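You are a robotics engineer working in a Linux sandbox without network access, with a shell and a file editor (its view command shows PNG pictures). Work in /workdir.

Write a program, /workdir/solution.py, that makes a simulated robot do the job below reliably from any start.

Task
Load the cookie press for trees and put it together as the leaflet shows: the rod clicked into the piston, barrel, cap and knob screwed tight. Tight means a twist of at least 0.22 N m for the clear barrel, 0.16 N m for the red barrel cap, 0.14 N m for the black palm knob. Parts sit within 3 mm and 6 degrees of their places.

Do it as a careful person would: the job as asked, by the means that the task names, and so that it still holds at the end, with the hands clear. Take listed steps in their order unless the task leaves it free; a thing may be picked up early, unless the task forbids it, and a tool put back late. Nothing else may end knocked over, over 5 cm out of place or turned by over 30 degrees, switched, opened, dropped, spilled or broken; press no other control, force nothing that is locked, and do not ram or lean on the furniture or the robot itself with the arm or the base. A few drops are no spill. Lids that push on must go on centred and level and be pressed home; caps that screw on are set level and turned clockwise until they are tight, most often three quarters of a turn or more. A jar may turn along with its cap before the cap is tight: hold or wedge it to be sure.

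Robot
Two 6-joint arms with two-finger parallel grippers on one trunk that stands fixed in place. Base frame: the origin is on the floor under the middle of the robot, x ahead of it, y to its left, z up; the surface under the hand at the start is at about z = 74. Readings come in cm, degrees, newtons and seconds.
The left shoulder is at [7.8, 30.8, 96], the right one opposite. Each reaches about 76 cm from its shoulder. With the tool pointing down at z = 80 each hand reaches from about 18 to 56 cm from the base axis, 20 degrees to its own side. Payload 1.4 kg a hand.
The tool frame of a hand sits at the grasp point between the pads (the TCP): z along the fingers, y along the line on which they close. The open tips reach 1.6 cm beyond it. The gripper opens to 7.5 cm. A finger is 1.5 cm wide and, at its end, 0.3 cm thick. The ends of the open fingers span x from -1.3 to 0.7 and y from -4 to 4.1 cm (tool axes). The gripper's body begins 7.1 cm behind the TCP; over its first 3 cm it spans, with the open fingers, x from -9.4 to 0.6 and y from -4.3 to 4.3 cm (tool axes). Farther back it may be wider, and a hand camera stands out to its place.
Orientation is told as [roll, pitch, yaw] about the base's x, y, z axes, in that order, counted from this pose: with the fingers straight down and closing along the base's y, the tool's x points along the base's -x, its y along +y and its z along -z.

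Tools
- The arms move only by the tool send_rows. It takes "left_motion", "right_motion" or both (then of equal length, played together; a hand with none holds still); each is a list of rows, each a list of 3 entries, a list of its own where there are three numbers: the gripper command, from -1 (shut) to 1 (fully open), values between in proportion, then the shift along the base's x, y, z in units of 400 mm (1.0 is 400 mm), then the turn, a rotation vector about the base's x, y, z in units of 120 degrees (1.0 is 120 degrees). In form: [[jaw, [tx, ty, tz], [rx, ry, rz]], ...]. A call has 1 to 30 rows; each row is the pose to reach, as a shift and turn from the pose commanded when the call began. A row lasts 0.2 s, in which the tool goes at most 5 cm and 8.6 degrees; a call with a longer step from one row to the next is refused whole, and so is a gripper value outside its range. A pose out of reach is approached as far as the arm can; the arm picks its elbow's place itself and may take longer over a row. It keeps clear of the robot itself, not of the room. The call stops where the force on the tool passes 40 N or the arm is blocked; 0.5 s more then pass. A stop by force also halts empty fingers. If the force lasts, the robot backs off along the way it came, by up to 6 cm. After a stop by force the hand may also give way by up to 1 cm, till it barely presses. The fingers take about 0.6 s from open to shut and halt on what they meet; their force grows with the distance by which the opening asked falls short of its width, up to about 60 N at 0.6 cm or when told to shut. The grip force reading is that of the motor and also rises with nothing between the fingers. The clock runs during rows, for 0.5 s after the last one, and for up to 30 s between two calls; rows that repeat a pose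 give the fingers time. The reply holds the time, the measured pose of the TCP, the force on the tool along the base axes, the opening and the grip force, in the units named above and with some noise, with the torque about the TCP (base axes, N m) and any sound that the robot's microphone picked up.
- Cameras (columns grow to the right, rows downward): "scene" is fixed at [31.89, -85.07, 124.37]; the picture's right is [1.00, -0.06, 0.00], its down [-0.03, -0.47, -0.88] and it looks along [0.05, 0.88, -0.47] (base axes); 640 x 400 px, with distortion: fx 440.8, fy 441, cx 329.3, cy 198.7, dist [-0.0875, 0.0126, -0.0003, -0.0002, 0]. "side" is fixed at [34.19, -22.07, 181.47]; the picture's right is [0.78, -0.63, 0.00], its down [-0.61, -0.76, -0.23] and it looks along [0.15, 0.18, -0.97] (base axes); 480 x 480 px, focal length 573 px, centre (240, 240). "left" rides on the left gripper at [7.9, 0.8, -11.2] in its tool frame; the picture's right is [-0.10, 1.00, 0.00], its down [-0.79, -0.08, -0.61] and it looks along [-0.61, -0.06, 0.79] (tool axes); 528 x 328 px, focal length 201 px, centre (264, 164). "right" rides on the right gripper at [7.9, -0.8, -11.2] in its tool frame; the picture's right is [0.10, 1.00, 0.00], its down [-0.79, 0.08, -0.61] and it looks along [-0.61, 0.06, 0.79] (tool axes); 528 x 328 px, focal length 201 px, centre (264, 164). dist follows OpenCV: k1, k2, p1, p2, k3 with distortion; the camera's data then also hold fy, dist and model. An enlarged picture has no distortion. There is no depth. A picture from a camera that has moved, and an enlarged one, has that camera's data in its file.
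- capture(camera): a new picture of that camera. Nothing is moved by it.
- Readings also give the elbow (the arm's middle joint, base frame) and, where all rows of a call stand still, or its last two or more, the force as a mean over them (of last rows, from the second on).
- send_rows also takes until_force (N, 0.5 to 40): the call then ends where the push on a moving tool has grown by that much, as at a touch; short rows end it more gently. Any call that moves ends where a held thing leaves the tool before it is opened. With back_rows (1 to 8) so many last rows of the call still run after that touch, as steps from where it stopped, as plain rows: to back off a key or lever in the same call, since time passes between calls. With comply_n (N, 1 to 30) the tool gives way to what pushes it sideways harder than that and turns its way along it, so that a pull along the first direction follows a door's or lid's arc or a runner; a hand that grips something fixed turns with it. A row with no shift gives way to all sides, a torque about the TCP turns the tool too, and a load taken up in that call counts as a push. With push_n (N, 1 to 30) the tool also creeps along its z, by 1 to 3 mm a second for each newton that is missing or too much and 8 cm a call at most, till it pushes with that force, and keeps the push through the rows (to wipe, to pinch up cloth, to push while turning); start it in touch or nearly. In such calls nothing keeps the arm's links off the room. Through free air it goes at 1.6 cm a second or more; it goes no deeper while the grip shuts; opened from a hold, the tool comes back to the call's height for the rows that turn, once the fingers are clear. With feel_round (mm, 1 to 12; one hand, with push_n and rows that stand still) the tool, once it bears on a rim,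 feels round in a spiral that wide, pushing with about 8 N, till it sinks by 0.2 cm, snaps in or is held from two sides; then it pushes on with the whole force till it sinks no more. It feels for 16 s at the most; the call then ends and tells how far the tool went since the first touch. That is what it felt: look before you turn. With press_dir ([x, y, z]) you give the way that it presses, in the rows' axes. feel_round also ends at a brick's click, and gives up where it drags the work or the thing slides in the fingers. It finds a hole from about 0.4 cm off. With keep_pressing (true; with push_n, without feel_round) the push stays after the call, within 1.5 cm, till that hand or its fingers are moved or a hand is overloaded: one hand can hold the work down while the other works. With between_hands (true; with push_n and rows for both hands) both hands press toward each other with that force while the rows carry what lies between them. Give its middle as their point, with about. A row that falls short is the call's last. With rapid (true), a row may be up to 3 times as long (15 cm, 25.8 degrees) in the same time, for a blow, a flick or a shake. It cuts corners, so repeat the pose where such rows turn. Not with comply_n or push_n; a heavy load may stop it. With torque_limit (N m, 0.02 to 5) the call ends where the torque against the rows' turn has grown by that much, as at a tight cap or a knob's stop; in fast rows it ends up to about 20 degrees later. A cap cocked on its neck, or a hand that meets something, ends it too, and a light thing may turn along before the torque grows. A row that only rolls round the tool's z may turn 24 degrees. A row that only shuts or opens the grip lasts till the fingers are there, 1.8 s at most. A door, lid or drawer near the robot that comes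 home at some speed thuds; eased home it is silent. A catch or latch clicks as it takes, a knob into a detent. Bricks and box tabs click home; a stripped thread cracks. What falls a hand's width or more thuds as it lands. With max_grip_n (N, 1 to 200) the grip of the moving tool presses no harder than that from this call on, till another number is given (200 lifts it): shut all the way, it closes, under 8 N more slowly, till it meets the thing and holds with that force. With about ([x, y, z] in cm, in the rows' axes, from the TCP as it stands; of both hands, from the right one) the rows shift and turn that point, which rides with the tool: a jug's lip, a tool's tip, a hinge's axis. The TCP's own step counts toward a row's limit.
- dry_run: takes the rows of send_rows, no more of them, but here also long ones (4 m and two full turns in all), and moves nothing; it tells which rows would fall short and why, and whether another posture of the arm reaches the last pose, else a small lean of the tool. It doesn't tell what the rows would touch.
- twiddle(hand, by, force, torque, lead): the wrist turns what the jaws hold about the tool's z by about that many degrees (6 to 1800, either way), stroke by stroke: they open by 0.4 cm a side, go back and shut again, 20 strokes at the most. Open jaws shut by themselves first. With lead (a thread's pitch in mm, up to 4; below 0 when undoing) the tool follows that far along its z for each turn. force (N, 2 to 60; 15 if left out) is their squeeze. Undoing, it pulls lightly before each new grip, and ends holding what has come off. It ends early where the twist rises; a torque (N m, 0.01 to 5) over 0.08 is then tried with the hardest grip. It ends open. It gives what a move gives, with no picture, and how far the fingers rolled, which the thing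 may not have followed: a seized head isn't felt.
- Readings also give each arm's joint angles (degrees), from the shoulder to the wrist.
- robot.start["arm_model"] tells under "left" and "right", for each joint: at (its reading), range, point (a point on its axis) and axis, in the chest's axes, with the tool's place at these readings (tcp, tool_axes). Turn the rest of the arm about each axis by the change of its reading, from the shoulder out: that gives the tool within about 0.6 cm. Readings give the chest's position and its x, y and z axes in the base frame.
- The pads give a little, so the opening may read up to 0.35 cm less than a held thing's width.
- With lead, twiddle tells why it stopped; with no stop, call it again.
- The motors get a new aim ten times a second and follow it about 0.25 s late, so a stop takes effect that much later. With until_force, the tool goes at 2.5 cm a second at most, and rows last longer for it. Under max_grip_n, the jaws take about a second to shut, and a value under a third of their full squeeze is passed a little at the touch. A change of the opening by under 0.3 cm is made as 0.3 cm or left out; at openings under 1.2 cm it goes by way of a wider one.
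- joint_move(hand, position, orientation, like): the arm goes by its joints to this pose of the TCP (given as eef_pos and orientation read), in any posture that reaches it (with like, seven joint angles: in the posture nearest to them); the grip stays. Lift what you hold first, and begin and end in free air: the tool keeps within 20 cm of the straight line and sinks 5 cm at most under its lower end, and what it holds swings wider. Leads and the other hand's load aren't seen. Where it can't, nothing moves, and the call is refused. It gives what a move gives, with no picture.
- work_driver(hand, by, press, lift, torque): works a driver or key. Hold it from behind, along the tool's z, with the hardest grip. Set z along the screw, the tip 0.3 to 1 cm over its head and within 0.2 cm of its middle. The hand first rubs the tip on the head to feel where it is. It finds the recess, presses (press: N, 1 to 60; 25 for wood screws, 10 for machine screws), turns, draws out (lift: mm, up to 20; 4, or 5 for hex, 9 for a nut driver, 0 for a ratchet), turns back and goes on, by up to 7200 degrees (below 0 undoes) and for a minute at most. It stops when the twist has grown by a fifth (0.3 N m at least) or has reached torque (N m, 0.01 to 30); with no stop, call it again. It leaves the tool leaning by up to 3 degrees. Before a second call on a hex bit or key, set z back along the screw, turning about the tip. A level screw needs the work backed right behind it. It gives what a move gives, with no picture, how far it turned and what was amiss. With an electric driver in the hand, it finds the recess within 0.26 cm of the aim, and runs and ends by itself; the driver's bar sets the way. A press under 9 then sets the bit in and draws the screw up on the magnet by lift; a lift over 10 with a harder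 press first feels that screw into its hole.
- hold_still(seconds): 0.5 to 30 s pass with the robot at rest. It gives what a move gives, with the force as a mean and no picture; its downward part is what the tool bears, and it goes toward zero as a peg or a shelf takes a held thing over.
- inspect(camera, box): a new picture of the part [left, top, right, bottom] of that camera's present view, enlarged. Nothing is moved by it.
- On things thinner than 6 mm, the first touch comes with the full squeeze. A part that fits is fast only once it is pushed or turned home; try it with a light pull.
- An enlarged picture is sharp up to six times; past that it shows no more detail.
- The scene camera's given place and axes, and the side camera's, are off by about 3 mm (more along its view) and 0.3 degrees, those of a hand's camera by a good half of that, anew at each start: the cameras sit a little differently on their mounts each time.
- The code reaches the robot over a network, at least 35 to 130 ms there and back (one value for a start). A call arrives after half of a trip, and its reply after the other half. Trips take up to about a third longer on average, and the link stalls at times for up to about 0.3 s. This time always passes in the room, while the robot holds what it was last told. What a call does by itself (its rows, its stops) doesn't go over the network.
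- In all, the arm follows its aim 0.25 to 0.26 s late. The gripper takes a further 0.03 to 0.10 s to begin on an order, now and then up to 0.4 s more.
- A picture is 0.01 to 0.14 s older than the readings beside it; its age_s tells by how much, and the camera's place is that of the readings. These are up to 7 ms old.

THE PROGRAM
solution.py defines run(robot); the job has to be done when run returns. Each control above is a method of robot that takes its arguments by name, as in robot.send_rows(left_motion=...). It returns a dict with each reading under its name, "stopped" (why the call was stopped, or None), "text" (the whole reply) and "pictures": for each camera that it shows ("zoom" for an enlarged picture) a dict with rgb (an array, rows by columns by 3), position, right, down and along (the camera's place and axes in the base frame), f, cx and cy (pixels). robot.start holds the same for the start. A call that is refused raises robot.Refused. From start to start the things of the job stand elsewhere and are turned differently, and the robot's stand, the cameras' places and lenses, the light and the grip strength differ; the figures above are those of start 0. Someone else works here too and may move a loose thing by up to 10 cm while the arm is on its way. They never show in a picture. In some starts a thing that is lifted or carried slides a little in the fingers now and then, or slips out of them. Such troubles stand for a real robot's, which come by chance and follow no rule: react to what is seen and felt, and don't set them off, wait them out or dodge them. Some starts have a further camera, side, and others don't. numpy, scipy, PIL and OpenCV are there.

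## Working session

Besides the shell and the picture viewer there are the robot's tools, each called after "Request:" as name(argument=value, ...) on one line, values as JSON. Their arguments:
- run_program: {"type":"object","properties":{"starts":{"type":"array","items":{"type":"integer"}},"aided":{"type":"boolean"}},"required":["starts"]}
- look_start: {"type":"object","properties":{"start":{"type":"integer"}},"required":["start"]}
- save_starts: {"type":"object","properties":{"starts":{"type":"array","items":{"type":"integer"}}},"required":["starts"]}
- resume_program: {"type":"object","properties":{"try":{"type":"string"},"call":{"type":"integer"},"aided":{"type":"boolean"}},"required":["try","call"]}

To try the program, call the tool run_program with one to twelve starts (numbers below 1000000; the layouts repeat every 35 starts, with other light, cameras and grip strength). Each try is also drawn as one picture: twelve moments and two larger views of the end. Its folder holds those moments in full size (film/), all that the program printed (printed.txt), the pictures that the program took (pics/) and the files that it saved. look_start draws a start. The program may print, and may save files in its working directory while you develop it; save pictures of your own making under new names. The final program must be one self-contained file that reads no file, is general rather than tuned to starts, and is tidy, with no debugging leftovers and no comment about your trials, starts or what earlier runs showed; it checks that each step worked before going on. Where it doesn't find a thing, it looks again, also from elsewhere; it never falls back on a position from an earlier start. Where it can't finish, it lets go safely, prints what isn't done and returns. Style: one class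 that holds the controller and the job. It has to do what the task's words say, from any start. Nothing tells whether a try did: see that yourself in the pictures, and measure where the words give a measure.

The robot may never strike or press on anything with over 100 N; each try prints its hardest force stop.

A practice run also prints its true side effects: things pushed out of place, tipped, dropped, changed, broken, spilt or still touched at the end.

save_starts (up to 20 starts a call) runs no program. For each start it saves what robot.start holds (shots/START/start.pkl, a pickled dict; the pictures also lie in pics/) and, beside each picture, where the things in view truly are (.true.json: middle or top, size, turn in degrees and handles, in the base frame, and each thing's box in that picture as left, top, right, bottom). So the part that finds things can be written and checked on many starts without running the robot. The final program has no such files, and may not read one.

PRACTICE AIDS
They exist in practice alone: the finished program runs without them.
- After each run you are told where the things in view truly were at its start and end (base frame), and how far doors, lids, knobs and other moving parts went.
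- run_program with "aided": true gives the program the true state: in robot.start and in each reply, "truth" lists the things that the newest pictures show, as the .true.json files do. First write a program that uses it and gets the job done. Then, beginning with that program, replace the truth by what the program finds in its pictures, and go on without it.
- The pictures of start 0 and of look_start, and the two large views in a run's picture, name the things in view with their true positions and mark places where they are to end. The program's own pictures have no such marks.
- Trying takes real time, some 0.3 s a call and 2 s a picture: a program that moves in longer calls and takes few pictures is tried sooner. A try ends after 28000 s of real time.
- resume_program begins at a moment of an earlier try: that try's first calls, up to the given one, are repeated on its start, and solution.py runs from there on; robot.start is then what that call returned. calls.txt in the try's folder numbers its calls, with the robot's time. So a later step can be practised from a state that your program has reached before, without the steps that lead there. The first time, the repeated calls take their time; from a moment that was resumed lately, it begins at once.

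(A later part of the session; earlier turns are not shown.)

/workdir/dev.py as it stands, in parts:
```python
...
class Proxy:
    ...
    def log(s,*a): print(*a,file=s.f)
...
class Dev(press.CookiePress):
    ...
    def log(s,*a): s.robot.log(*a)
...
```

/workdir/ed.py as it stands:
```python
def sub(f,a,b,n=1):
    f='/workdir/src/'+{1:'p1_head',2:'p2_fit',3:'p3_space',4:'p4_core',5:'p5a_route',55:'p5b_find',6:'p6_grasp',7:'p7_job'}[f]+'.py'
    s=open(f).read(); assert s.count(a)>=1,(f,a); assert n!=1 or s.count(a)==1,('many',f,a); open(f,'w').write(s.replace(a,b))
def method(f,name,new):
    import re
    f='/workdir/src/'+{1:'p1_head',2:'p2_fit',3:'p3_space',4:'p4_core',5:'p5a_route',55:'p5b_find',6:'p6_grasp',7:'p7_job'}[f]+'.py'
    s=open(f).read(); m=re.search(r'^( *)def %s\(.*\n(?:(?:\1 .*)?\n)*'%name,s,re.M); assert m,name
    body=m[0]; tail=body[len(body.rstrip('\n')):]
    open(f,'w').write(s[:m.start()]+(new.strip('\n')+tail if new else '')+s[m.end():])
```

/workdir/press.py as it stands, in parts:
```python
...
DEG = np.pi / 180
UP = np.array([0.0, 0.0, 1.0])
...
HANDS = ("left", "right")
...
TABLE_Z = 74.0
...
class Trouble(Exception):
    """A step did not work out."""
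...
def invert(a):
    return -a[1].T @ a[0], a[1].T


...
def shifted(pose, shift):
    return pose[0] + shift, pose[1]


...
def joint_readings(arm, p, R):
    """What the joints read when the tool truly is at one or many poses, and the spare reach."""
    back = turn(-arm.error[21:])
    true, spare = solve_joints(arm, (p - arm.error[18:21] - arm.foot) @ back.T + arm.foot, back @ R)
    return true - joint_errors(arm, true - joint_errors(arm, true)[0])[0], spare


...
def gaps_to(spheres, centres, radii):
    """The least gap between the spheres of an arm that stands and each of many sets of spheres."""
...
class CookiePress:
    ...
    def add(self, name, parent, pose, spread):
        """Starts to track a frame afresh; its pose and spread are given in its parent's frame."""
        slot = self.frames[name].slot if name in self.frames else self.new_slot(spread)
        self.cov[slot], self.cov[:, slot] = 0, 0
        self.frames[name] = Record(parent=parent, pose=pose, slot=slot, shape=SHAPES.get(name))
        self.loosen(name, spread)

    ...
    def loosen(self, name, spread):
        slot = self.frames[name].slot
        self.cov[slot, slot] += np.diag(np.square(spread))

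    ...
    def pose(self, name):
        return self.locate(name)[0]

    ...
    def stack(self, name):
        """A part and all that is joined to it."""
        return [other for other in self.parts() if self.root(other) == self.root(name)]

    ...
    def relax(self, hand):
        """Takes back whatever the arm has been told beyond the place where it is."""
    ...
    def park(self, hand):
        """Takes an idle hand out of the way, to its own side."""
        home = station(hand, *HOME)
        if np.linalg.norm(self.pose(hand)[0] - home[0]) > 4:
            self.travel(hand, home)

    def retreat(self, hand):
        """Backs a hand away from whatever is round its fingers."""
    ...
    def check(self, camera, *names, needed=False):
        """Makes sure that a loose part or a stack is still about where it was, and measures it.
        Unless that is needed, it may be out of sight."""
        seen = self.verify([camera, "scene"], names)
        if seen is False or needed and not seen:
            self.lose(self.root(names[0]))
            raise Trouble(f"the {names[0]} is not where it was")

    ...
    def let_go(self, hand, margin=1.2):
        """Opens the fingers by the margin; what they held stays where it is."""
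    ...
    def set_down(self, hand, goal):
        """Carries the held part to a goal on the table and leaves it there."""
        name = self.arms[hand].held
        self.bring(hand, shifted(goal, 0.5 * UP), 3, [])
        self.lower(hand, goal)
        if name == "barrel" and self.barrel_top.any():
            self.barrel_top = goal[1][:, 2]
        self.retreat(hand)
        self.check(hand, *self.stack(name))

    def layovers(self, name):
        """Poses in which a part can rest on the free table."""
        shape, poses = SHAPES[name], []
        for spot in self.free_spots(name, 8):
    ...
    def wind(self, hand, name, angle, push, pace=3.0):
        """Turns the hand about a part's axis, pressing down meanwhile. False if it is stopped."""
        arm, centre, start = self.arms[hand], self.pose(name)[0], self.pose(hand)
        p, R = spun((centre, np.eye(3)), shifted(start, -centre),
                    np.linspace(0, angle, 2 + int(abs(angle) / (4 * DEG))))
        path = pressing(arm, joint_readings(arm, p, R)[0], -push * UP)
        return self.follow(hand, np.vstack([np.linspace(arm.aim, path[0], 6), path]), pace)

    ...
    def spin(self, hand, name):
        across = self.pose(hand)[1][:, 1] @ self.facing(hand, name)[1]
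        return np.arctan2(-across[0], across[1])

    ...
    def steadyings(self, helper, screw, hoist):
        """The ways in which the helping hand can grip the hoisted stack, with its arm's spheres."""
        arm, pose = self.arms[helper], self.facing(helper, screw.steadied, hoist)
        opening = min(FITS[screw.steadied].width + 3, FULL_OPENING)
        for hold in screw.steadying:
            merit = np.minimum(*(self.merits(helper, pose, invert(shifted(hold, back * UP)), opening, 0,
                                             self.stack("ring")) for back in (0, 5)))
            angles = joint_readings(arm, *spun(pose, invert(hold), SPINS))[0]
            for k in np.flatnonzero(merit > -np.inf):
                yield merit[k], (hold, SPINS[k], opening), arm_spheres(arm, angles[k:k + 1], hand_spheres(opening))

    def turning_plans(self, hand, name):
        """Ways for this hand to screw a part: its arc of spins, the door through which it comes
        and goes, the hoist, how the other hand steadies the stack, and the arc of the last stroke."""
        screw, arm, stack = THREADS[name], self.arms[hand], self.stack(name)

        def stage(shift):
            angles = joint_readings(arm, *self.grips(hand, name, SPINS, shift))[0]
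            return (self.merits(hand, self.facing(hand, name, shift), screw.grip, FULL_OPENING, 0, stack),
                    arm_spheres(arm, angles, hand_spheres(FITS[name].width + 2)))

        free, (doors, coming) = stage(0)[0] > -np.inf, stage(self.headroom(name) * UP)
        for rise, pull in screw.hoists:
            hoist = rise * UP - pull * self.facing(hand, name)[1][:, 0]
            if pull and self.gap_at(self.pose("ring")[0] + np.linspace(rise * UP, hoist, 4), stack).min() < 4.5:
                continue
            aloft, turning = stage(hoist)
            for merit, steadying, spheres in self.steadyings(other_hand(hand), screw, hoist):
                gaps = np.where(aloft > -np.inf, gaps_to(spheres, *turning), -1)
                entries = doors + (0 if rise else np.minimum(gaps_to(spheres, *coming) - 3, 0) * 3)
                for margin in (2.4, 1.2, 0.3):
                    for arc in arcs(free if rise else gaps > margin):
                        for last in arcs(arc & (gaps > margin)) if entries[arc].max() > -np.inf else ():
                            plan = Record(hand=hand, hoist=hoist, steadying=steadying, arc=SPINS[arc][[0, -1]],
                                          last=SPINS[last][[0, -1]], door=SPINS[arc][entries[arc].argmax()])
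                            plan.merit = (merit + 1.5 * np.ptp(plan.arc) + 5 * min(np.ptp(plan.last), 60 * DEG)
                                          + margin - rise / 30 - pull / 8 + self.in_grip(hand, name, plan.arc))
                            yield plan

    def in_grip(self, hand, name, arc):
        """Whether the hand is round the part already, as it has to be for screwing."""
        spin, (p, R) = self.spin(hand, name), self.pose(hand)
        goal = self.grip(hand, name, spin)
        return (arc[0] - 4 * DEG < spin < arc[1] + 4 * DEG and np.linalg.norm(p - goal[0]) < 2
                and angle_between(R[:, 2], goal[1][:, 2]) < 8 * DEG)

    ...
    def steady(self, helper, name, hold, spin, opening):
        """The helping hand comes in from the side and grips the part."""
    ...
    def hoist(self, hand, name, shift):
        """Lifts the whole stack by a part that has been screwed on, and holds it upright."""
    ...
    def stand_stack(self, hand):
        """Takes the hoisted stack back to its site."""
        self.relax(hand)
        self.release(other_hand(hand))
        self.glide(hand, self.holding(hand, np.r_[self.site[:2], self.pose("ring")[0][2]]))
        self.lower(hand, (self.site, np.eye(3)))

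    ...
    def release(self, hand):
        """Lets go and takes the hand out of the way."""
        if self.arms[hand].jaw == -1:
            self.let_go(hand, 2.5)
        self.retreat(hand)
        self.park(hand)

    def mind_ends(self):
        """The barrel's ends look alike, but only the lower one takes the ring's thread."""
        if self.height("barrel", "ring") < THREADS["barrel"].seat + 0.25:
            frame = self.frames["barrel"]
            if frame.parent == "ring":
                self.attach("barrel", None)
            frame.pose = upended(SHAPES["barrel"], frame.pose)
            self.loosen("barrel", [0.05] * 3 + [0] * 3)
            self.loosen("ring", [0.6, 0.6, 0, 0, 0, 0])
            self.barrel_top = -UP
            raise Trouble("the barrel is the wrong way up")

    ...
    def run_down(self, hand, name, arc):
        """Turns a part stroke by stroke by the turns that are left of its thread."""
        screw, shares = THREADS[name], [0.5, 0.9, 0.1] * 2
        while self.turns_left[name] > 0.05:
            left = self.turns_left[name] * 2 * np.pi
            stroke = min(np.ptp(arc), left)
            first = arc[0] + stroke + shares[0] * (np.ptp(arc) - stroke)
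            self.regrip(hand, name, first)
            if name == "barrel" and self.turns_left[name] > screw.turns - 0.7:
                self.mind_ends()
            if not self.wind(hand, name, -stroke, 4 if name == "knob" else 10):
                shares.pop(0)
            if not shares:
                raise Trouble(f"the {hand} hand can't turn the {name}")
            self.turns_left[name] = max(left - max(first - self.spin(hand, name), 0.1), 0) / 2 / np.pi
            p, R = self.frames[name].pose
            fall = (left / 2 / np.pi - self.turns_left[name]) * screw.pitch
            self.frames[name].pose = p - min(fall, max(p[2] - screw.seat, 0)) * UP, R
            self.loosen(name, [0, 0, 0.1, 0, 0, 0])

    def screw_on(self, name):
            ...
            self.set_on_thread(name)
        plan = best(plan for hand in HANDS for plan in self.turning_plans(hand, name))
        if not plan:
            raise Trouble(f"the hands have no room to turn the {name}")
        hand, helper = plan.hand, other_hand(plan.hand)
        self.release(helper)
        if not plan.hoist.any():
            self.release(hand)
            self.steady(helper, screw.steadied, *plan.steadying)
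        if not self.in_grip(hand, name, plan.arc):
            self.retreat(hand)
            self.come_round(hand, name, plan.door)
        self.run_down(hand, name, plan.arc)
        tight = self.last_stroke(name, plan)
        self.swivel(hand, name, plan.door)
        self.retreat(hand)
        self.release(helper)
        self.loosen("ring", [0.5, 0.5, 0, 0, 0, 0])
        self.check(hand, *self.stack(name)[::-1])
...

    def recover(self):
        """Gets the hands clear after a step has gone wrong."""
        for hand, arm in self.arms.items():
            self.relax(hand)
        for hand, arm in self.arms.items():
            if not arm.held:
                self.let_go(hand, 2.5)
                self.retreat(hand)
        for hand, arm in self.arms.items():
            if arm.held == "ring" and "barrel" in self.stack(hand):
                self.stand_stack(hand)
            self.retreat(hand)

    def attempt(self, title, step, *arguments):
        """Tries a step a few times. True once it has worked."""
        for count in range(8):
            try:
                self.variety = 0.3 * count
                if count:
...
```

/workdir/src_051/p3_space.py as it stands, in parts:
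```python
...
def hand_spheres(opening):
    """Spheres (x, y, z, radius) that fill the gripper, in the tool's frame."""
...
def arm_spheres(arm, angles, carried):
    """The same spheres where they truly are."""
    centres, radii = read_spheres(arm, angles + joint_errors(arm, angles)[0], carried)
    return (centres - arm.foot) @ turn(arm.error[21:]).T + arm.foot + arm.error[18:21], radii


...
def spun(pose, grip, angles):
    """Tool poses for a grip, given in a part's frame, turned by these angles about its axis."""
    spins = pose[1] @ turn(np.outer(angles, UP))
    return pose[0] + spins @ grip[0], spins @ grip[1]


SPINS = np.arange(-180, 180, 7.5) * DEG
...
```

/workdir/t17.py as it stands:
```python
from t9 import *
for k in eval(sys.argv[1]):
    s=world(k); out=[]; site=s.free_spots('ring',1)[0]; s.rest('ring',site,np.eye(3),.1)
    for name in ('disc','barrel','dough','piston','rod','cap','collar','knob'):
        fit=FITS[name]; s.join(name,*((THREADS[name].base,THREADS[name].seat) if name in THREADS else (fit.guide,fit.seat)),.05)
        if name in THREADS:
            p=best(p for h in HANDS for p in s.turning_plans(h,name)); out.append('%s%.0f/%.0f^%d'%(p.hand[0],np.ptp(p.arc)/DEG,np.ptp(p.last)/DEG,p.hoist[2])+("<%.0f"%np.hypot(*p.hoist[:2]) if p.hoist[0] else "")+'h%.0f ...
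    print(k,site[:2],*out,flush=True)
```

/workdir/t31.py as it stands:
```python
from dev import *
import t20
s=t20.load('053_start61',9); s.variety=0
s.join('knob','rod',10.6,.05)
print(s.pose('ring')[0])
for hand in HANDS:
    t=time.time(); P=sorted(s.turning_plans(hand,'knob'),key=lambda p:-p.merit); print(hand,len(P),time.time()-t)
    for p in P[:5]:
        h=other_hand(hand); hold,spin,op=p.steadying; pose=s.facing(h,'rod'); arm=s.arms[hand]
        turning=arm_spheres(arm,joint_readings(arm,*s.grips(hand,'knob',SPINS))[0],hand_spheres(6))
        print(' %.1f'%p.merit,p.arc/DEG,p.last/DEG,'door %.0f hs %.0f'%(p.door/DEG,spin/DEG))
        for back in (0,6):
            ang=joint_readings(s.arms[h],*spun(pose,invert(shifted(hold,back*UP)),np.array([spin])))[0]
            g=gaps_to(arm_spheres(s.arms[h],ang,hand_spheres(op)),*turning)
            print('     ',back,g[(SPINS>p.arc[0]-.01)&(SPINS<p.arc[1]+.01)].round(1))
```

```bash
cd /workdir && cp -r src src_053 && cat > e60.py <<'EOF'
from ed import *
sub(1,"import re\nfrom itertools","import re\nfrom contextlib import suppress\nfrom itertools")
sub(7,'''            if not self.wind(hand, name, -stroke, 4 if name == "knob" else 10):
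                shares.pop(0)
            if not shares:
                raise Trouble(f"the {hand} hand can't turn the {name}")
            self.turns_left[name] = max(left - max(first - self.spin(hand, name), 0.1), 0) / 2 / np.pi
''','''            stopped = not self.wind(hand, name, -stroke, 4 if name == "knob" else 10)
            gain = first - self.spin(hand, name)
            self.turns_left[name] = max(left - max(gain, 0.1), 0) / 2 / np.pi
            if stopped and gain > 45 * DEG:
                arc = first - gain + 8 * DEG, arc[1]
            elif stopped:
                shares.pop(0)
            if not shares:
                raise Trouble(f"the {hand} hand can't turn the {name}")
''')
sub(7,'''            angles = joint_readings(arm, *spun(pose, invert(hold), SPINS))[0]
            for k in np.flatnonzero(merit > -np.inf):
                yield merit[k], (hold, SPINS[k], opening), arm_spheres(arm, angles[k:k + 1], hand_spheres(opening))
''','''            angles = np.array([joint_readings(arm, *spun(pose, invert(shifted(hold, back * UP)), SPINS))[0]
                               for back in ((0, 5) if hoist.any() else (0,))])
            for k in np.flatnonzero(merit > -np.inf):
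                centres, radii = arm_spheres(arm, angles[:, k], hand_spheres(opening))
                yield merit[k], (hold, SPINS[k], opening), (centres.reshape(1, -1, 3), np.tile(radii, len(angles)))
''')
sub(7,'''"""The ways in which the helping hand can grip the hoisted stack, with its arm's spheres."""''',
 '''"""The ways in which the helping hand can grip the stack, with the spheres that its arm fills."""''')
sub(7,"+ margin - rise / 30","+ 2 * margin - rise / 30")
sub(7,'''        self.retreat(hand)
        self.release(helper)
        self.loosen("ring", [0.5, 0.5, 0, 0, 0, 0])
        self.check(hand, *self.stack(name)[::-1])
''','''        self.retreat(hand)
        if self.arms[helper].jaw == -1:
            self.let_go(helper, 2.5)
        self.stands_level()
        self.check(hand, *self.stack(name)[::-1])
''')
sub(7,'''    def mind_ends(self):''','''    def stands_level(self):
        """The press stands on the table again, about where it was held."""
        self.add("ring", None, (np.r_[self.pose("ring")[0][:2], TABLE_Z], np.eye(3)), [0.5, 0.5, 0.03, 0.004, 0.004, 0])

    def mind_ends(self):''')
sub(7,'''            self.steady(helper, screw.steadied, *plan.steadying)
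        if not''','''            self.steady(helper, screw.steadied, *plan.steadying)
            self.loosen("ring", [0.1, 0.1, 0.05, DEG, DEG, 0])
        if not''')
method(7,'recover','''
    def recover(self):
        """Gets the hands clear, wherever a step has left them; the upper one makes room first."""
        idle = sorted((hand for hand in HANDS if not self.arms[hand].held), key=lambda hand: -self.pose(hand)[0][2])
        for hand in HANDS:
            self.relax(hand)
        for hand in idle:
            self.let_go(hand, 2.5)
        for hand in idle:
            self.retreat(hand)
            if len(idle) == 2 and np.linalg.norm(self.pose("left")[0] - self.pose("right")[0]) < 20:
                with suppress(Trouble):
                    self.park(hand)
        for hand, arm in self.arms.items():
            if arm.held == "ring" and "barrel" in self.stack(hand):
                self.stand_stack(hand)
            self.retreat(hand)
''')
EOF
python e60.py && python build.py && grep -n "def arm_spheres" -A 16 src/p3_space.py && (time python t31.py) 2>&1 | head -60
```

```text
52:def arm_spheres(arm, angles, carried):
53-    """The same spheres where they truly are."""
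54-    centres, radii = read_spheres(arm, angles + joint_errors(arm, angles)[0], carried)
55-    return (centres - arm.foot) @ turn(arm.error[21:]).T + arm.foot + arm.error[18:21], radii
56-
57-
58-def gaps_to(spheres, centres, radii):
59-    """The least gap between the spheres of an arm that stands and each of many sets of spheres."""
60-    gaps = []
61-    for alike in (spheres[1] < 2, spheres[1] >= 2):
62-        apart, nearest = cKDTree(spheres[0][0, alike]).query(centres, distance_upper_bound=14)
63-        gaps.append((apart - np.r_[spheres[1][alike], 0][nearest] - radii).min(1))
64-    return np.minimum(*gaps)
65-
66-
67-def box(centre, axes, half):
68-    return Record(centre=np.array(centre, float), axes=axes, half=np.array(half, float))
[38.11 -6.94 73.97]
left 0 0.12250638008117676
right 12 0.14459013938903809
 12.8 [-82.5  75. ] [-82.5  75. ] door 0 hs -112
      0 [0.7 0.7 0.9 1.2 1.6 1.6 1.3 0.7 0.5 0.5 0.6 1.  1.7 1.8 1.3 1.  0.8 0.7 0.7 0.8 1.  1. ]
      6 [ 2.3  2.4  2.5  2.7  2.9  1.9  0.3 -1.  -1.7 -1.7 -1.4 -0.2  1.3  2.8  2.8  2.6  2.5  2.5  2.6  2.6  2.6  2.5]
 12.5 [-82.5  75. ] [-82.5  75. ] door 0 hs -120
      0 [0.7 0.9 1.2 1.6 2.  1.3 0.7 0.5 0.5 0.6 1.  1.7 1.8 1.3 1.  0.8 0.7 0.7 0.8 1.  1.  0.8]
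      6 [ 1.8  1.9  2.   2.2  1.9  0.3 -1.  -1.7 -1.7 -1.4 -0.2  1.3  2.6  2.6  2.5  2.5  2.4  2.3  2.2  2.1  2.   1.8]
 12.4 [-82.5  75. ] [-82.5  75. ] door 0 hs -112
      0 [2.4 2.5 2.7 3.  3.  2.3 1.5 0.9 0.7 0.7 0.8 1.2 2.  2.9 3.  2.8 2.5 2.4 2.4 2.4 2.5 2.6]
      6 [2.7 2.8 3.  3.1 3.2 3.1 1.7 0.7 0.2 0.3 0.4 1.3 2.5 3.5 3.4 3.2 3.1 3.1 3.2 3.  2.9 2.8]
 12.1 [ 0. 75.] [ 0. 75.] door 0 hs -112
      0 [1.2 2.  2.9 3.  2.8 2.5 2.4 2.4 2.4 2.5 2.6]
      6 [1.3 2.5 3.5 3.4 3.2 3.1 3.1 3.2 3.  2.9 2.8]
 11.5 [-82.5 -45. ] [-82.5 -45. ] door -45 hs 120
      0 [2.4 2.4 2.4 2.6 2.7 2.4]
      6 [3.1 3.2 3.3 3.3 3.3 3.2]

real	0m0.713s
user	0m0.660s
sys	0m0.052s
```

```bash
cd /workdir && cat dev.py | head -120; cat job.py; cat build.py; nproc
```

```text
import os
os.environ.setdefault('OPENBLAS_NUM_THREADS','1')
import pickle,time,sys,traceback
import numpy as np, cv2
cv2.setNumThreads(1)
import press
from press import *
np.set_printoptions(precision=2,suppress=True,linewidth=170)
NAMES={'foot ring':'ring','green tree disc':'disc','dough log':'dough','white piston':'piston','orange stop collar':'collar','clear barrel':'barrel','steel rod':'rod','red barrel cap':'cap','black palm knob':'knob','yellow star disc':'star','pink heart disc':'heart','white coaster':'coaster','leaflet':'leaflet'}
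def truth_pose(t):
    S=SHAPES[NAMES[t['name']]]; c=np.array(t['centre'],float)
    if t['tilt']>45: ax=heading(np.radians(t['yaw']))
    else: ax=UP; c[2]=t['foot_top_z'][0]+S.height/2
    return c-ax*S.height/2,along(ax)
T0=time.time(); LIMIT=[65]
class TimeUp(Exception): pass
class Proxy:
    def __init__(s,robot,n=0):
        s.r=robot; s.start=robot.start; s.Refused=robot.Refused; s.n=n; s.f=open('log.txt','w',buffering=1); s.truth={}; s.t=robot.start.get('time_s',0)
        s.keep(robot.start)
    def keep(s,r):
        for t in r.get('truth') or []: s.truth[NAMES.get(t['name'],t['name'])]=t
    def log(s,*a): print(*a,file=s.f)
    def __getattr__(s,name):
        def call(**kw):
            if time.time()-T0>60*LIMIT[0]: raise TimeUp()
            try: r=getattr(s.r,name)(**kw)
            except s.Refused as e:
                s.log('REFUSED',name,e); raise
            s.n+=1; s.keep(r); s.t=r.get('time_s',s.t)
            if name not in('capture','inspect'):
                h=kw.get('hand') or ('left' if 'left_motion' in kw else 'right')
                m=kw.get(h+'_motion'); o={k:v for k,v in kw.items() if 'motion' not in k}
                extra={k:v for k,v in r.items() if not k.startswith(('left_','right_','chest')) and 'allow' not in k and k not in('text','pictures','truth','time_s','stopped','stops so far')}
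                if h+'_eef_pos' in r:
                    s.log('#%d t%.0f %s %s'%(s.n,s.t,name[:4],h[0]),('n%d j%.2f d%s'%(len(m),m[-1][0],np.array(m[-1][1])*40) if m else ''),o or '','p',r[h+'_eef_pos'],'F',r[h+'_contact_force'],'T',r[h+'_wrist_torque'],'w',r[h+'_gripper_width'],'g',r[h+'_grasp_force'],r['stopped'] or '',extra or '')
                if os.environ.get('VERB') or s.__dict__.get('verbose'): s.log('    TEXT',[l for l in r['text'].split('\n') if not l.startswith(('left','right','chest','time_s','truth'))])
            return r
        return call
class Dev(press.CookiePress):
    overlays=True
    def __init__(s,robot):
        super().__init__(Proxy(robot)); os.makedirs('ov',exist_ok=True)
    @classmethod
    def resume(cls,robot,path):
        s=cls.__new__(cls); d=pickle.load(open(path,'rb')); n=d.pop('_n'); s.__dict__.update(d); s.robot=Proxy(robot,n); os.makedirs('ov',exist_ok=True)
        for k,f in s.frames.items(): f.shape=f.shape and SHAPES.get(k)
        return s
    def log(s,*a): s.robot.log(*a)
    def checkpoint(s,tag,quiet=False):
        d={k:v for k,v in s.__dict__.items() if k not in('robot','last_fit')}; d['_n']=s.robot.n
        pickle.dump(d,open('ck_%s.pkl'%tag,'wb')); s.log('CHECKPOINT',tag,'call',s.robot.n)
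    def from_truth(s):
        for n,t in s.robot.truth.items():
            if n in SHAPES and n!='leaflet': s.add(n,None,truth_pose(t),[.06,.06,.02,.002,.002,.02])
        if 'rod' in s.frames: s.add('holder',None,(s.pose('rod')[0]-.6*UP,np.eye(3)),[.1,.1,.02,.002,.002,.02])
    def rest(s,name,p,R,doubt): s.add(name,None,(p,R),[doubt,doubt,.03,.004,.004,doubt/5*(abs(R[2,2])<.5)])
    def show(s,name):
        p,R=s.pose(name); t=s.robot.truth.get(name); c=p+R[:,2]*SHAPES[name].height/2
        return '%s c%s tilt %.1f'%(name,c,angle_between(R[:,2],UP)/DEG)+(' true %s tilt %s yaw %s'%(t['centre'],t['tilt'],t['yaw']) if t else '')
    def draw(s,view,names,tag):
        im=view.rgb.copy(); view.pose=s.pose(view.camera)
        for name in names:
            pose=s.pose(name); e=visible_outline(view,SHAPES[name],pose,lambda p:s.hidden(view.pose[0],p,name),260)
            for x,y in np.round(project(view,e.points@pose[1].T+pose[0])).astype(int): im[y:y+1,x:x+1]=(0,255,0) if name!='disc' else (255,0,255)
        cv2.putText(im,tag,(3,im.shape[0]-6),0,.45,(255,255,0),1)
        cv2.imwrite('ov/%03d_%s.png'%(s.robot.n,names[0] if names else 'x'),im[...,::-1])
    def fit(s,view,name):
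        s.last_fit=super().fit(view,name); return s.last_fit
    def measure(s,view,name):
        t=time.process_time(); ok=super().measure(view,name); f=s.last_fit
        if f is None: return ok
        tag='%s %s '%(view.camera[:5],name)+('none' if f is None else 'sup %.2f sur %.0f m%.1f sh%.1f'%(f.support,f.surprise,f.match,f.share))+('' if ok else ' REJECT')
        s.log('  @%d'%s.robot.n,tag,'' if f is None else 'd%s r%s'%(f.motion[:3],f.motion[3:]/DEG),s.show(name),'%.2fs'%(time.process_time()-t))
        if s.overlays:
            old=s.frames[name].pose
            if not ok and f is not None:
                base=s.pose(s.frames[name].parent); s.frames[name].pose=compose(invert(base),nudged(s.pose(name),f.motion))
            s.draw(view,[name],tag); s.frames[name].pose=old
        return ok
def tool(yaw,tilt=0):
    return turn(UP*yaw*DEG)@turn([0,-tilt*DEG,0])@TOOL_DOWN
class Job(Dev):
    """the production job with logs and a checkpoint before each step"""
    def attempt(s,title,step,*a):
        k=s.__dict__.setdefault('k',0); s.checkpoint('%d'%k,quiet=True); s.log('STEP',k,title,'t%.0f wall %.0f'%(s.robot.t,(time.time()-T0)/60)); s.k=k+1
        def logged(*a):
            try: step(*a)
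            except (Trouble,s.robot.Refused) as e:
                s.log('TROUBLE',e,'|',' < '.join('%s:%d'%(f.name,f.lineno) for f in traceback.extract_tb(e.__traceback__)[:0:-1])); raise
        return super().attempt(title,logged,*a)
    def steps(s):
        return super().steps()[s.__dict__.get('k',0):s.__dict__.get('until',99)]
    def take(s,name,plan):
        s.log('TAKE',name,plan.hand,'merit %.1f'%plan.merit,'tool z',(s.pose(name)[1]@plan.grip[1])[:,2]); super().take(name,plan)
    def regrip(s,hand,name,spin):
        s.log('REGRIP',name,hand,'%.0f'%(spin/DEG)); super().regrip(hand,name,spin)
        T=s.robot.truth
        if T: s.log('  YAWS',*['%s y%s z%s xy%s|'%(n,T[n]['yaw'],T[n]['foot_top_z'][0],T[n]['centre'][:2]) for n in (name,THREADS[name].base) if n in T],'est h %.2f'%s.height(name,THREADS[name].base))
    def forget(s,name):
        if sys._getframe(1).f_code.co_name not in('rating','seek'): s.log('FORGET',name,sys._getframe(1).f_code.co_name)
        super().forget(name)
    def set_down(s,hand,goal):
        s.log('SETDOWN',s.arms[hand].held,hand,goal[0],goal[1][:,2]); super().set_down(hand,goal)
    def sound(s,hand,fit):
        c=s.correct
        def logged(rows,v,noise):
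            s.log('SOUND miss %.2f sigma %.2f'%(v[0],np.sqrt(rows@s.cov@rows.T)[0,0]),s.show('barrel'),s.show('ring')); c(rows,v,noise); s.log('SOUNDED',s.show('barrel'),s.show('ring'))
        s.correct=logged
        try: super().sound(hand,fit)
        finally: del s.correct
    def mind_ends(s):
        s.log('ENDS h %.2f'%s.height('barrel','ring'),s.show('barrel')); super().mind_ends()
    def wiggle(s,hand,fit,depth):
        s.log('WIGGLE',s.arms[hand].held,'h %.2f'%s.height(s.arms[hand].held,fit.guide)); r=super().wiggle(hand,fit,depth); s.log('WIGGLED',r,'h %.2f'%s.height(s.arms[hand].held,fit.guide)); return r
    def tighten(s,hand,name,arc):
        s.log('TIGHTEN',name); r=super().tighten(hand,name,arc); s.log('TIGHTENED',name,r); return r
    def last_stroke(s,name,plan):
        s.log('LAST',name,plan.hand,'arc',plan.arc/DEG,'last',plan.last/DEG,'hoist',plan.hoist,'helper spin %.0f'%(plan.steadying[1]/DEG)); return super().last_stroke(name,plan)
    def play(s,hand,poses,start,**o):
import sys; sys.path.insert(0,'/workdir')
from dev import *
def run(robot):
    Job(robot).main()
import glob,sys
open('/workdir/press.py','w').write(''.join(open(f).read() for f in sorted(glob.glob('/workdir/src/p*.py'))))
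2
```

```bash
cd /workdir && cat > e61.py <<'EOF'
from ed import *
sub(7,"+ 2 * margin - rise / 30 - pull / 8 + self.in_grip(hand, name, plan.arc))","+ 3 * np.log(margin) - rise / 30 - pull / 8\n                                          + self.in_grip(hand, name, plan.arc))")
sub(7,"np.minimum(gaps_to(spheres, *coming) - 3, 0) * 3)","3 * np.minimum(gaps_to(spheres, *coming), gaps).clip(max=3))")
EOF
python e61.py && python build.py && python t31.py | grep door
mkdir -p /tmp/old && cat src_053/p*.py > /tmp/old/press.py && cp dev.py t9.py t17.py /tmp/old/ && cat t9.py | head -20
(python t17.py "range(35)" > /tmp/t17_new.txt 2>&1 &) ; (cd /tmp/old && ln -sfn /workdir/shots shots && ln -sfn /workdir/runs runs && timeout 500 python t17.py "range(35)" > /tmp/t17_old.txt 2>&1); sleep 30; paste -d'\n' /tmp/t17_old.txt /tmp/t17_new.txt
```

```text
 10.2 [ 0. 75.] [ 0. 75.] door 22 hs -112
 9.4 [-82.5 -37.5] [-82.5 -37.5] door -52 hs 112
 9.3 [-82.5 -45. ] [-82.5 -45. ] door -52 hs 120
 8.9 [-82.5 -30. ] [-82.5 -30. ] door -52 hs 120
 8.5 [-82.5  75. ] [-82.5  75. ] door 15 hs -112
from dev import *
import json,glob
class Fake:
    Refused=RuntimeError
    def __init__(s,k):
        s.start=pickle.load(open('/workdir/shots/%d/start.pkl'%k,'rb')); T={}
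        for f in glob.glob('/workdir/shots/%d/pics/*.true.json'%k):
            j=json.load(open(f))
            for t in (j if isinstance(j,list) else j['things']): T[t['name']]=t
        s.start['truth']=list(T.values())
def world(k):
    os.makedirs('/tmp/w',exist_ok=True); os.chdir('/tmp/w'); s=Dev(Fake(k)); s.from_truth()
    for c,R in s.hints('rack')[:1] if k!=3 else [(np.array([39,41,74.3]),turn(UP*np.pi/2))]: s.rest('rack',c-.3*UP,R,.1)
    P=np.array([s.pose(n)[0] for n in s.parts()]); s.table[:]=GRID[...,0]>min(P[:,0].min()-5,29)
    for h in HANDS: s.arms[h].angles=joint_readings(s.arms[h],*station(h,*HOME))[0]
    return s
if __name__=='__main__':
  for k in eval(sys.argv[1]):
    s=world(k); out=[]; t=time.time()
    site=s.free_spots('ring',1)[0]
0 [35. -2.] r240/67^12h112(16.7) r90/60^9<5h112(12.2) l165/165^0h-120(12.7)
0 [35. -2.] r240/67^12h112(17.0) r90/60^9<5h112(12.5) l52/52^0h-120(11.5)
1 [ 32. -10.] r240/67^12h112(16.6) r255/75^9h112(17.1) r225/225^0h112(14.3)
1 [ 32. -10.] r240/67^12h112(16.9) r255/75^9h112(17.3) r68/68^0h112(12.5)
2 [ 35. -11.] r240/75^12h112(16.6) r240/67^9<5h112(16.1) r225/225^0h112(14.3)
2 [ 35. -11.] r240/75^12h112(16.8) r240/67^9<5h112(16.3) r75/75^0h112(12.7)
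3 [29. -1.] l240/60^12h-112(17.0) l240/60^9<5h-120(16.1) r225/225^0h120(14.3)
3 [29. -1.] l240/60^12h-112(17.2) l240/60^9<5h-120(16.3) r68/68^0h120(12.5)
4 [29. -6.] r240/60^12h112(16.7) r255/68^9h112(17.2) l165/165^0h-120(12.9)
4 [29. -6.] r240/60^12h112(17.0) r255/68^9h112(17.4) r60/60^0h120(10.7)
5 [29. -8.] r240/60^9h112(16.7) r255/68^9h112(17.2) r225/225^0h112(14.2)
5 [29. -8.] r240/60^9h112(16.9) r255/68^9h112(17.4) r60/60^0h112(12.2)
6 [31.  4.] l240/67^12h-112(16.8) l240/60^9<5h-112(16.2) r180/180^0h120(13.2)
6 [31.  4.] l240/67^12h-112(17.0) l240/60^9<5h-112(16.4) r52/52^0h120(11.5)
7 [34. -6.] r240/75^9h112(16.8) r240/60^7h112(16.1) r225/225^0h112(14.3)
7 [34. -6.] r240/75^9h112(17.0) r240/60^7h112(16.4) r68/68^0h112(12.5)
8 [29.  2.] r240/60^12h112(16.9) l240/52^9h-112(16.2) l225/225^0h-120(14.3)
8 [29.  2.] r240/60^12h112(17.2) l240/52^9h-112(16.4) l68/68^0h-120(12.5)
9 [35.  2.] l240/67^12h-112(16.7) l90/60^9<5h-112(12.2) r165/165^0h120(12.7)
9 [35.  2.] l240/67^12h-112(17.0) l90/60^9<5h-112(12.5) r52/52^0h120(11.5)
10 [ 33. -11.] r240/67^12h112(15.6) r255/75^9h112(17.1) r225/225^0h112(14.3)
10 [ 33. -11.] r240/60^9<10h112(15.7) r255/75^9h112(17.3) r75/75^0h112(12.7)
11 [31.  3.] l240/60^9<5h-112(16.2) l240/60^9<5h-112(16.2) l225/225^0h-120(13.9)
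11 [31.  3.] l240/60^9<5h-112(16.4) l240/60^9<5h-112(16.4) l75/75^0h-120(12.3)
12 [29.  1.] r240/60^9h112(17.1) r240/60^9<5h120(16.1) l225/225^0h-120(14.3)
12 [29.  1.] r240/60^9h112(17.3) r240/60^9<5h120(16.3) l68/68^0h-120(12.5)
13 [29. -9.] r240/60^12h112(16.7) r255/68^9h112(17.2) r225/225^0h112(14.3)
13 [29. -9.] r240/60^12h112(16.9) r255/68^9h112(17.4) r60/60^0h112(12.3)
14 [35. -2.] r240/67^12h112(16.7) r90/60^9<5h112(12.2) l165/165^0h-120(12.7)
14 [35. -2.] r240/67^12h112(17.0) r90/60^9<5h112(12.5) l52/52^0h-120(11.5)
15 [31.  2.] r240/60^12h112(16.9) l240/60^7h-112(15.8) l225/225^0h-120(14.3)
15 [31.  2.] r240/60^12h112(17.2) l240/45^9h-120(15.6) l68/68^0h-120(12.5)
16 [42.  1.] l225/68^12<10h-112(15.0) l45/45^7<5h-112(9.6) l120/120^0h112(11.6)
16 [42.  1.] l225/68^12<10h-112(15.2) l45/45^7<5h-112(9.3) l45/45^0h112(10.6)
17 [29. -3.] l240/67^12h-120(16.6) r240/52^9h112(16.2) r225/225^0h120(14.3)
17 [29. -3.] l240/67^12h-120(16.8) r240/52^9h112(16.5) r68/68^0h120(12.5)
18 [30.  2.] l240/60^12h-112(16.8) l240/60^7h-120(16.1) l225/225^0h-120(14.3)
18 [30.  2.] l240/60^12h-112(17.1) l240/60^7h-120(16.3) l68/68^0h-120(12.5)
19 [32.  4.] r240/60^12<10h120(15.4) l240/52^9h-112(15.6) r165/165^0h120(12.8)
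19 [32.  4.] r240/60^12<10h120(15.6) l240/52^9h-112(15.8) l60/60^0h-112(11.2)
20 [29. -1.] r240/60^12h112(16.9) r240/52^9h112(16.3) r225/225^0h120(14.3)
20 [29. -1.] r240/60^12h112(17.1) r240/52^9h112(16.5) r68/68^0h120(12.5)
21 [34.  5.] r240/67^12<5h112(16.3) l240/60^7h-112(16.2) l225/225^0h-112(14.3)
21 [34.  5.] r240/67^12<5h112(16.5) l240/60^7h-112(16.4) l68/68^0h-112(12.5)
22 [29. -3.] r240/60^12h112(16.8) r240/52^9h112(16.0) r225/225^0h120(14.3)
22 [29. -3.] r240/60^12h112(17.0) r240/52^9h112(16.2) r68/68^0h120(12.5)
23 [33.  9.] l240/75^12h-112(16.6) l240/60^9h-112(16.7) l225/225^0h-112(14.3)
23 [33.  9.] l240/75^12h-112(16.9) l240/60^9h-112(17.0) l68/68^0h-112(12.5)
24 [35. -7.] r240/75^12h112(15.8) r240/67^9<5h112(16.1) r225/225^0h112(14.4)
24 [35. -7.] r240/75^12h112(16.1) r240/67^9<5h112(16.3) r75/75^0h112(12.8)
25 [30. -1.] l240/60^12h-112(16.9) r240/60^7h120(16.1) r225/225^0h120(14.3)
25 [30. -1.] l240/60^12h-112(17.2) r240/60^7h120(16.3) r68/68^0h120(12.5)
26 [29.  4.] l240/52^9<5h-112(15.5) l240/60^9h-112(15.7) l225/225^0h-120(14.1)
26 [29.  4.] l240/52^9<5h-112(15.8) l240/52^9<5h-112(15.8) l68/68^0h-120(12.3)
27 [29.  4.] r240/67^9h120(16.8) l240/60^9h-120(16.5) l225/225^0h-120(14.1)
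27 [29.  4.] r240/67^9h120(17.0) l240/60^9h-120(16.7) l68/68^0h-120(12.3)
28 [31. -3.] l240/75^9h-120(16.6) r240/52^9h112(16.2) r225/225^0h120(13.9)
28 [31. -3.] l240/75^9h-120(16.8) r240/52^9h112(16.4) r75/75^0h120(12.3)
29 [29.  2.] l240/60^9h-112(16.9) l240/52^9h-112(16.2) l225/225^0h-120(14.3)
29 [29.  2.] l240/60^9h-112(17.1) l240/52^9h-112(16.5) l68/68^0h-120(12.5)
30 [32. -5.] l240/60^12<5h-112(16.3) r240/60^9<5h112(16.2) r225/225^0h112(14.2)
30 [32. -5.] l240/60^12<5h-112(16.6) r240/60^9<5h112(16.4) r68/68^0h112(12.4)
31 [33.  5.] r240/60^12<5h112(16.3) l240/60^9<5h-112(16.1) l225/225^0h-112(14.2)
31 [33.  5.] r240/60^12<5h112(16.5) l240/60^9<5h-112(16.4) l68/68^0h-112(12.4)
32 [31. -2.] r240/67^12h112(16.8) r240/60^7h120(16.0) r225/225^0h120(14.2)
32 [31. -2.] r240/67^12h112(17.0) r240/60^7h120(16.2) r68/68^0h120(12.4)
33 [33. -5.] r240/67^12h112(16.7) r240/60^9<5h112(15.8) r225/225^0h112(14.2)
33 [33. -5.] r240/67^12h112(16.9) r240/60^9<5h112(16.0) r68/68^0h112(12.4)
34 [33. -3.] r240/67^12h112(16.1) r240/60^9<5h112(16.2) l180/180^0h-120(13.1)
34 [33. -3.] r240/67^12h112(16.3) r240/60^9<5h112(16.4) l52/52^0h-120(11.5)
```

```bash
cd /workdir && cat > e62.py <<'EOF'
from ed import *
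sub(7,"+ 3 * np.log(margin) - rise / 30 - pull / 8\n","+ (1 + 3 * self.variety) * margin - rise / 30 - pull / 8\n")
sub(7,"3 * np.minimum(gaps_to(spheres, *coming), gaps).clip(max=3))","np.minimum(gaps_to(spheres, *coming) - 3, 0) * 3)")
EOF
python e62.py && python build.py && python t31.py | grep door; (python t17.py "range(18)" > /tmp/t17_a.txt 2>&1 &) ; python t17.py "range(18,35)" > /tmp/t17_b.txt 2>&1; sleep 8; cat /tmp/t17_a.txt /tmp/t17_b.txt | diff - /tmp/t17_old.txt; sed -n 120,175p dev.py; grep -n "STEP\|TROUBLE\|CHECKPOINT" runs/053_start61/log.txt | head -40; cat solution.py
```

```text
 12.5 [-82.5  75. ] [-82.5  75. ] door 0 hs -112
 12.2 [-82.5  75. ] [-82.5  75. ] door 0 hs -120
 12.1 [-82.5  75. ] [-82.5  75. ] door 0 hs -112
 10.9 [ 0. 75.] [ 0. 75.] door 0 hs -112
 10.0 [-82.5 -37.5] [-82.5 -37.5] door -52 hs 112
    def play(s,hand,poses,start,**o):
        r=super().play(hand,poses,start,**o); a=s.arms[hand]; e=linkage(a,a.aim).p-a.read[0]
        if not r: s.log('SHORT',[l for l in s.reading['text'].split('\n') if not l.startswith(('left','right','chest','time_s','truth'))][:3])
        if np.linalg.norm(e)>1.3+np.linalg.norm(a.force)/3: s.log('STALE',hand,e,a.force)
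        return r
    def fetch(s,name,goal):
        s.log('FETCH',name); return super().fetch(name,goal)
    def main(s):
        try: s.work()
        except Exception: s.log('CRASH',traceback.format_exc()); print('CRASH',traceback.format_exc()[-300:])
        s.log('END t%.0f calls %d'%(s.robot.t,s.robot.n))
def which(robot):
    import glob
    v=lambda d:np.r_[d['left_eef_pos'],d['right_eef_pos'],d['pictures']['scene']['position']]
    D={int(f.split('/')[-2]):np.linalg.norm(v(pickle.load(open(f,'rb')))-v(robot.start)) for f in glob.glob('/workdir/shots/*/start.pkl')}
    return min(D,key=D.get)
class Dropper(Job):
    """lets the named parts go in the middle of a carry, once each"""
    drops=()
    def follow(s,hand,path,pace,**o):
        a=s.arms[hand]; who=[f.name for f in traceback.extract_stack()[-4:]]
        if a.held in s.drops and 'bring' in who and 'travel' in who and len(s.stack(hand))==1:
            s.drops=[d for d in s.drops if d!=a.held]; s.log('INJECT',a.held); raw=s.robot.r; rng=np.random.default_rng(s.robot.n)
            class Once:
                Refused=raw.Refused
                def __getattr__(_,n): return getattr(raw,n)
                def send_rows(_,**kw):
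                    s.robot.r=raw; m=kw[hand+'_motion']; k=int(len(m)*rng.uniform(.1,.5)); m=m[:k+3]
                    for r in m[k:]: r[0]=min(1.,(a.width+.7)/3.75-1)
                    m+=[[-1.]+m[-1][1:]]*5; r=raw.send_rows(**{hand+'_motion':m[:30]}); r['stopped']='injected'; return r
            s.robot.r=Once()
        return super().follow(hand,path,pace,**o)
1:CHECKPOINT 0 call 0
2:STEP 0 look over the table t0 wall 0
64:CHECKPOINT 1 call 32
65:STEP 1 stand the foot ring up t37 wall 2
96:CHECKPOINT 2 call 52
97:STEP 2 lay the tree disc into the ring t58 wall 2
156:CHECKPOINT 3 call 90
157:STEP 3 screw the barrel tight t92 wall 4
224:TROUBLE the barrel is the wrong way up | mind_ends:2141 < mind_ends:113 < set_on_thread:2151 < screw_on:2187
429:CHECKPOINT 4 call 305
430:STEP 4 load the dough t378 wall 13
545:CHECKPOINT 5 call 374
546:STEP 5 put the piston in t446 wall 15
595:CHECKPOINT 6 call 404
596:STEP 6 click the rod into the piston t474 wall 16
672:CHECKPOINT 7 call 459
673:STEP 7 screw the cap tight t535 wall 19
1033:CHECKPOINT 8 call 741
1034:STEP 8 slide the collar on t876 wall 31
1087:CHECKPOINT 9 call 776
1088:STEP 9 screw the knob tight t912 wall 32
1247:TROUBLE the right hand can't turn the knob | run_down:2170 < screw_on:2199
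1281:TROUBLE the left arm finds no free way | travel:1269 < park:1277 < release:2129 < screw_on:2192
1303:TROUBLE the left arm finds no free way | travel:1269 < park:1277 < release:2129 < screw_on:2192
1322:TROUBLE the left arm finds no free way | travel:1269 < park:1277 < release:2129 < screw_on:2192
1339:TROUBLE the left arm finds no free way | travel:1269 < park:1277 < release:2129 < screw_on:2192
1356:TROUBLE the left arm finds no free way | travel:1269 < park:1277 < release:2129 < screw_on:2192
1370:TROUBLE the left arm finds no free way | travel:1269 < park:1277 < release:2129 < screw_on:2192
1380:TROUBLE the left arm finds no free way | travel:1269 < park:1277 < release:2129 < screw_on:2192
1381:CHECKPOINT 10 call 1013
1382:STEP 10 clear the hands t1120 wall 41
1389:TROUBLE the left arm finds no free way | travel:1269 < park:1277 < stand_back:2281
1395:TROUBLE the left arm finds no free way | travel:1269 < park:1277 < stand_back:2281
1400:TROUBLE the left arm finds no free way | travel:1269 < park:1277 < stand_back:2281
1405:TROUBLE the left arm finds no free way | travel:1269 < park:1277 < stand_back:2281
1410:TROUBLE the left arm finds no free way | travel:1269 < park:1277 < stand_back:2281
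1415:TROUBLE the left arm finds no free way | travel:1269 < park:1277 < stand_back:2281
1420:TROUBLE the left arm finds no free way | travel:1269 < park:1277 < stand_back:2281
1425:TROUBLE the left arm finds no free way | travel:1269 < park:1277 < stand_back:2281
import sys; sys.path.insert(0,'/workdir')
from dev import *
class Stress(Job):
    def attempt(s,title,step,*a):
        k=s.__dict__.get('k',0); odd=int(abs(s.robot.start['left_eef_pos'][0])*100)%2
        def shove():
            s.scan('scene'); pl=s.removal('ring',s.pose('ring')[0]-[6,0,0]); s.log('REMOVAL',pl and pl.goal[0][0])
            if pl: s.take('ring',pl); s.set_down(pl.hand,pl.goal[0]); s.site=s.pose('ring')[0]; s.log('REMOVED',s.show('ring'))
        if k in ((5,8),(7,9))[odd]:
            try: shove()
            except Trouble as e: s.log('TROUBLE in shove',e,traceback.format_exc()[-600:]); s.recover()
        return super().attempt(title,step,*a)
def run(robot):
    Stress(robot).main()
```

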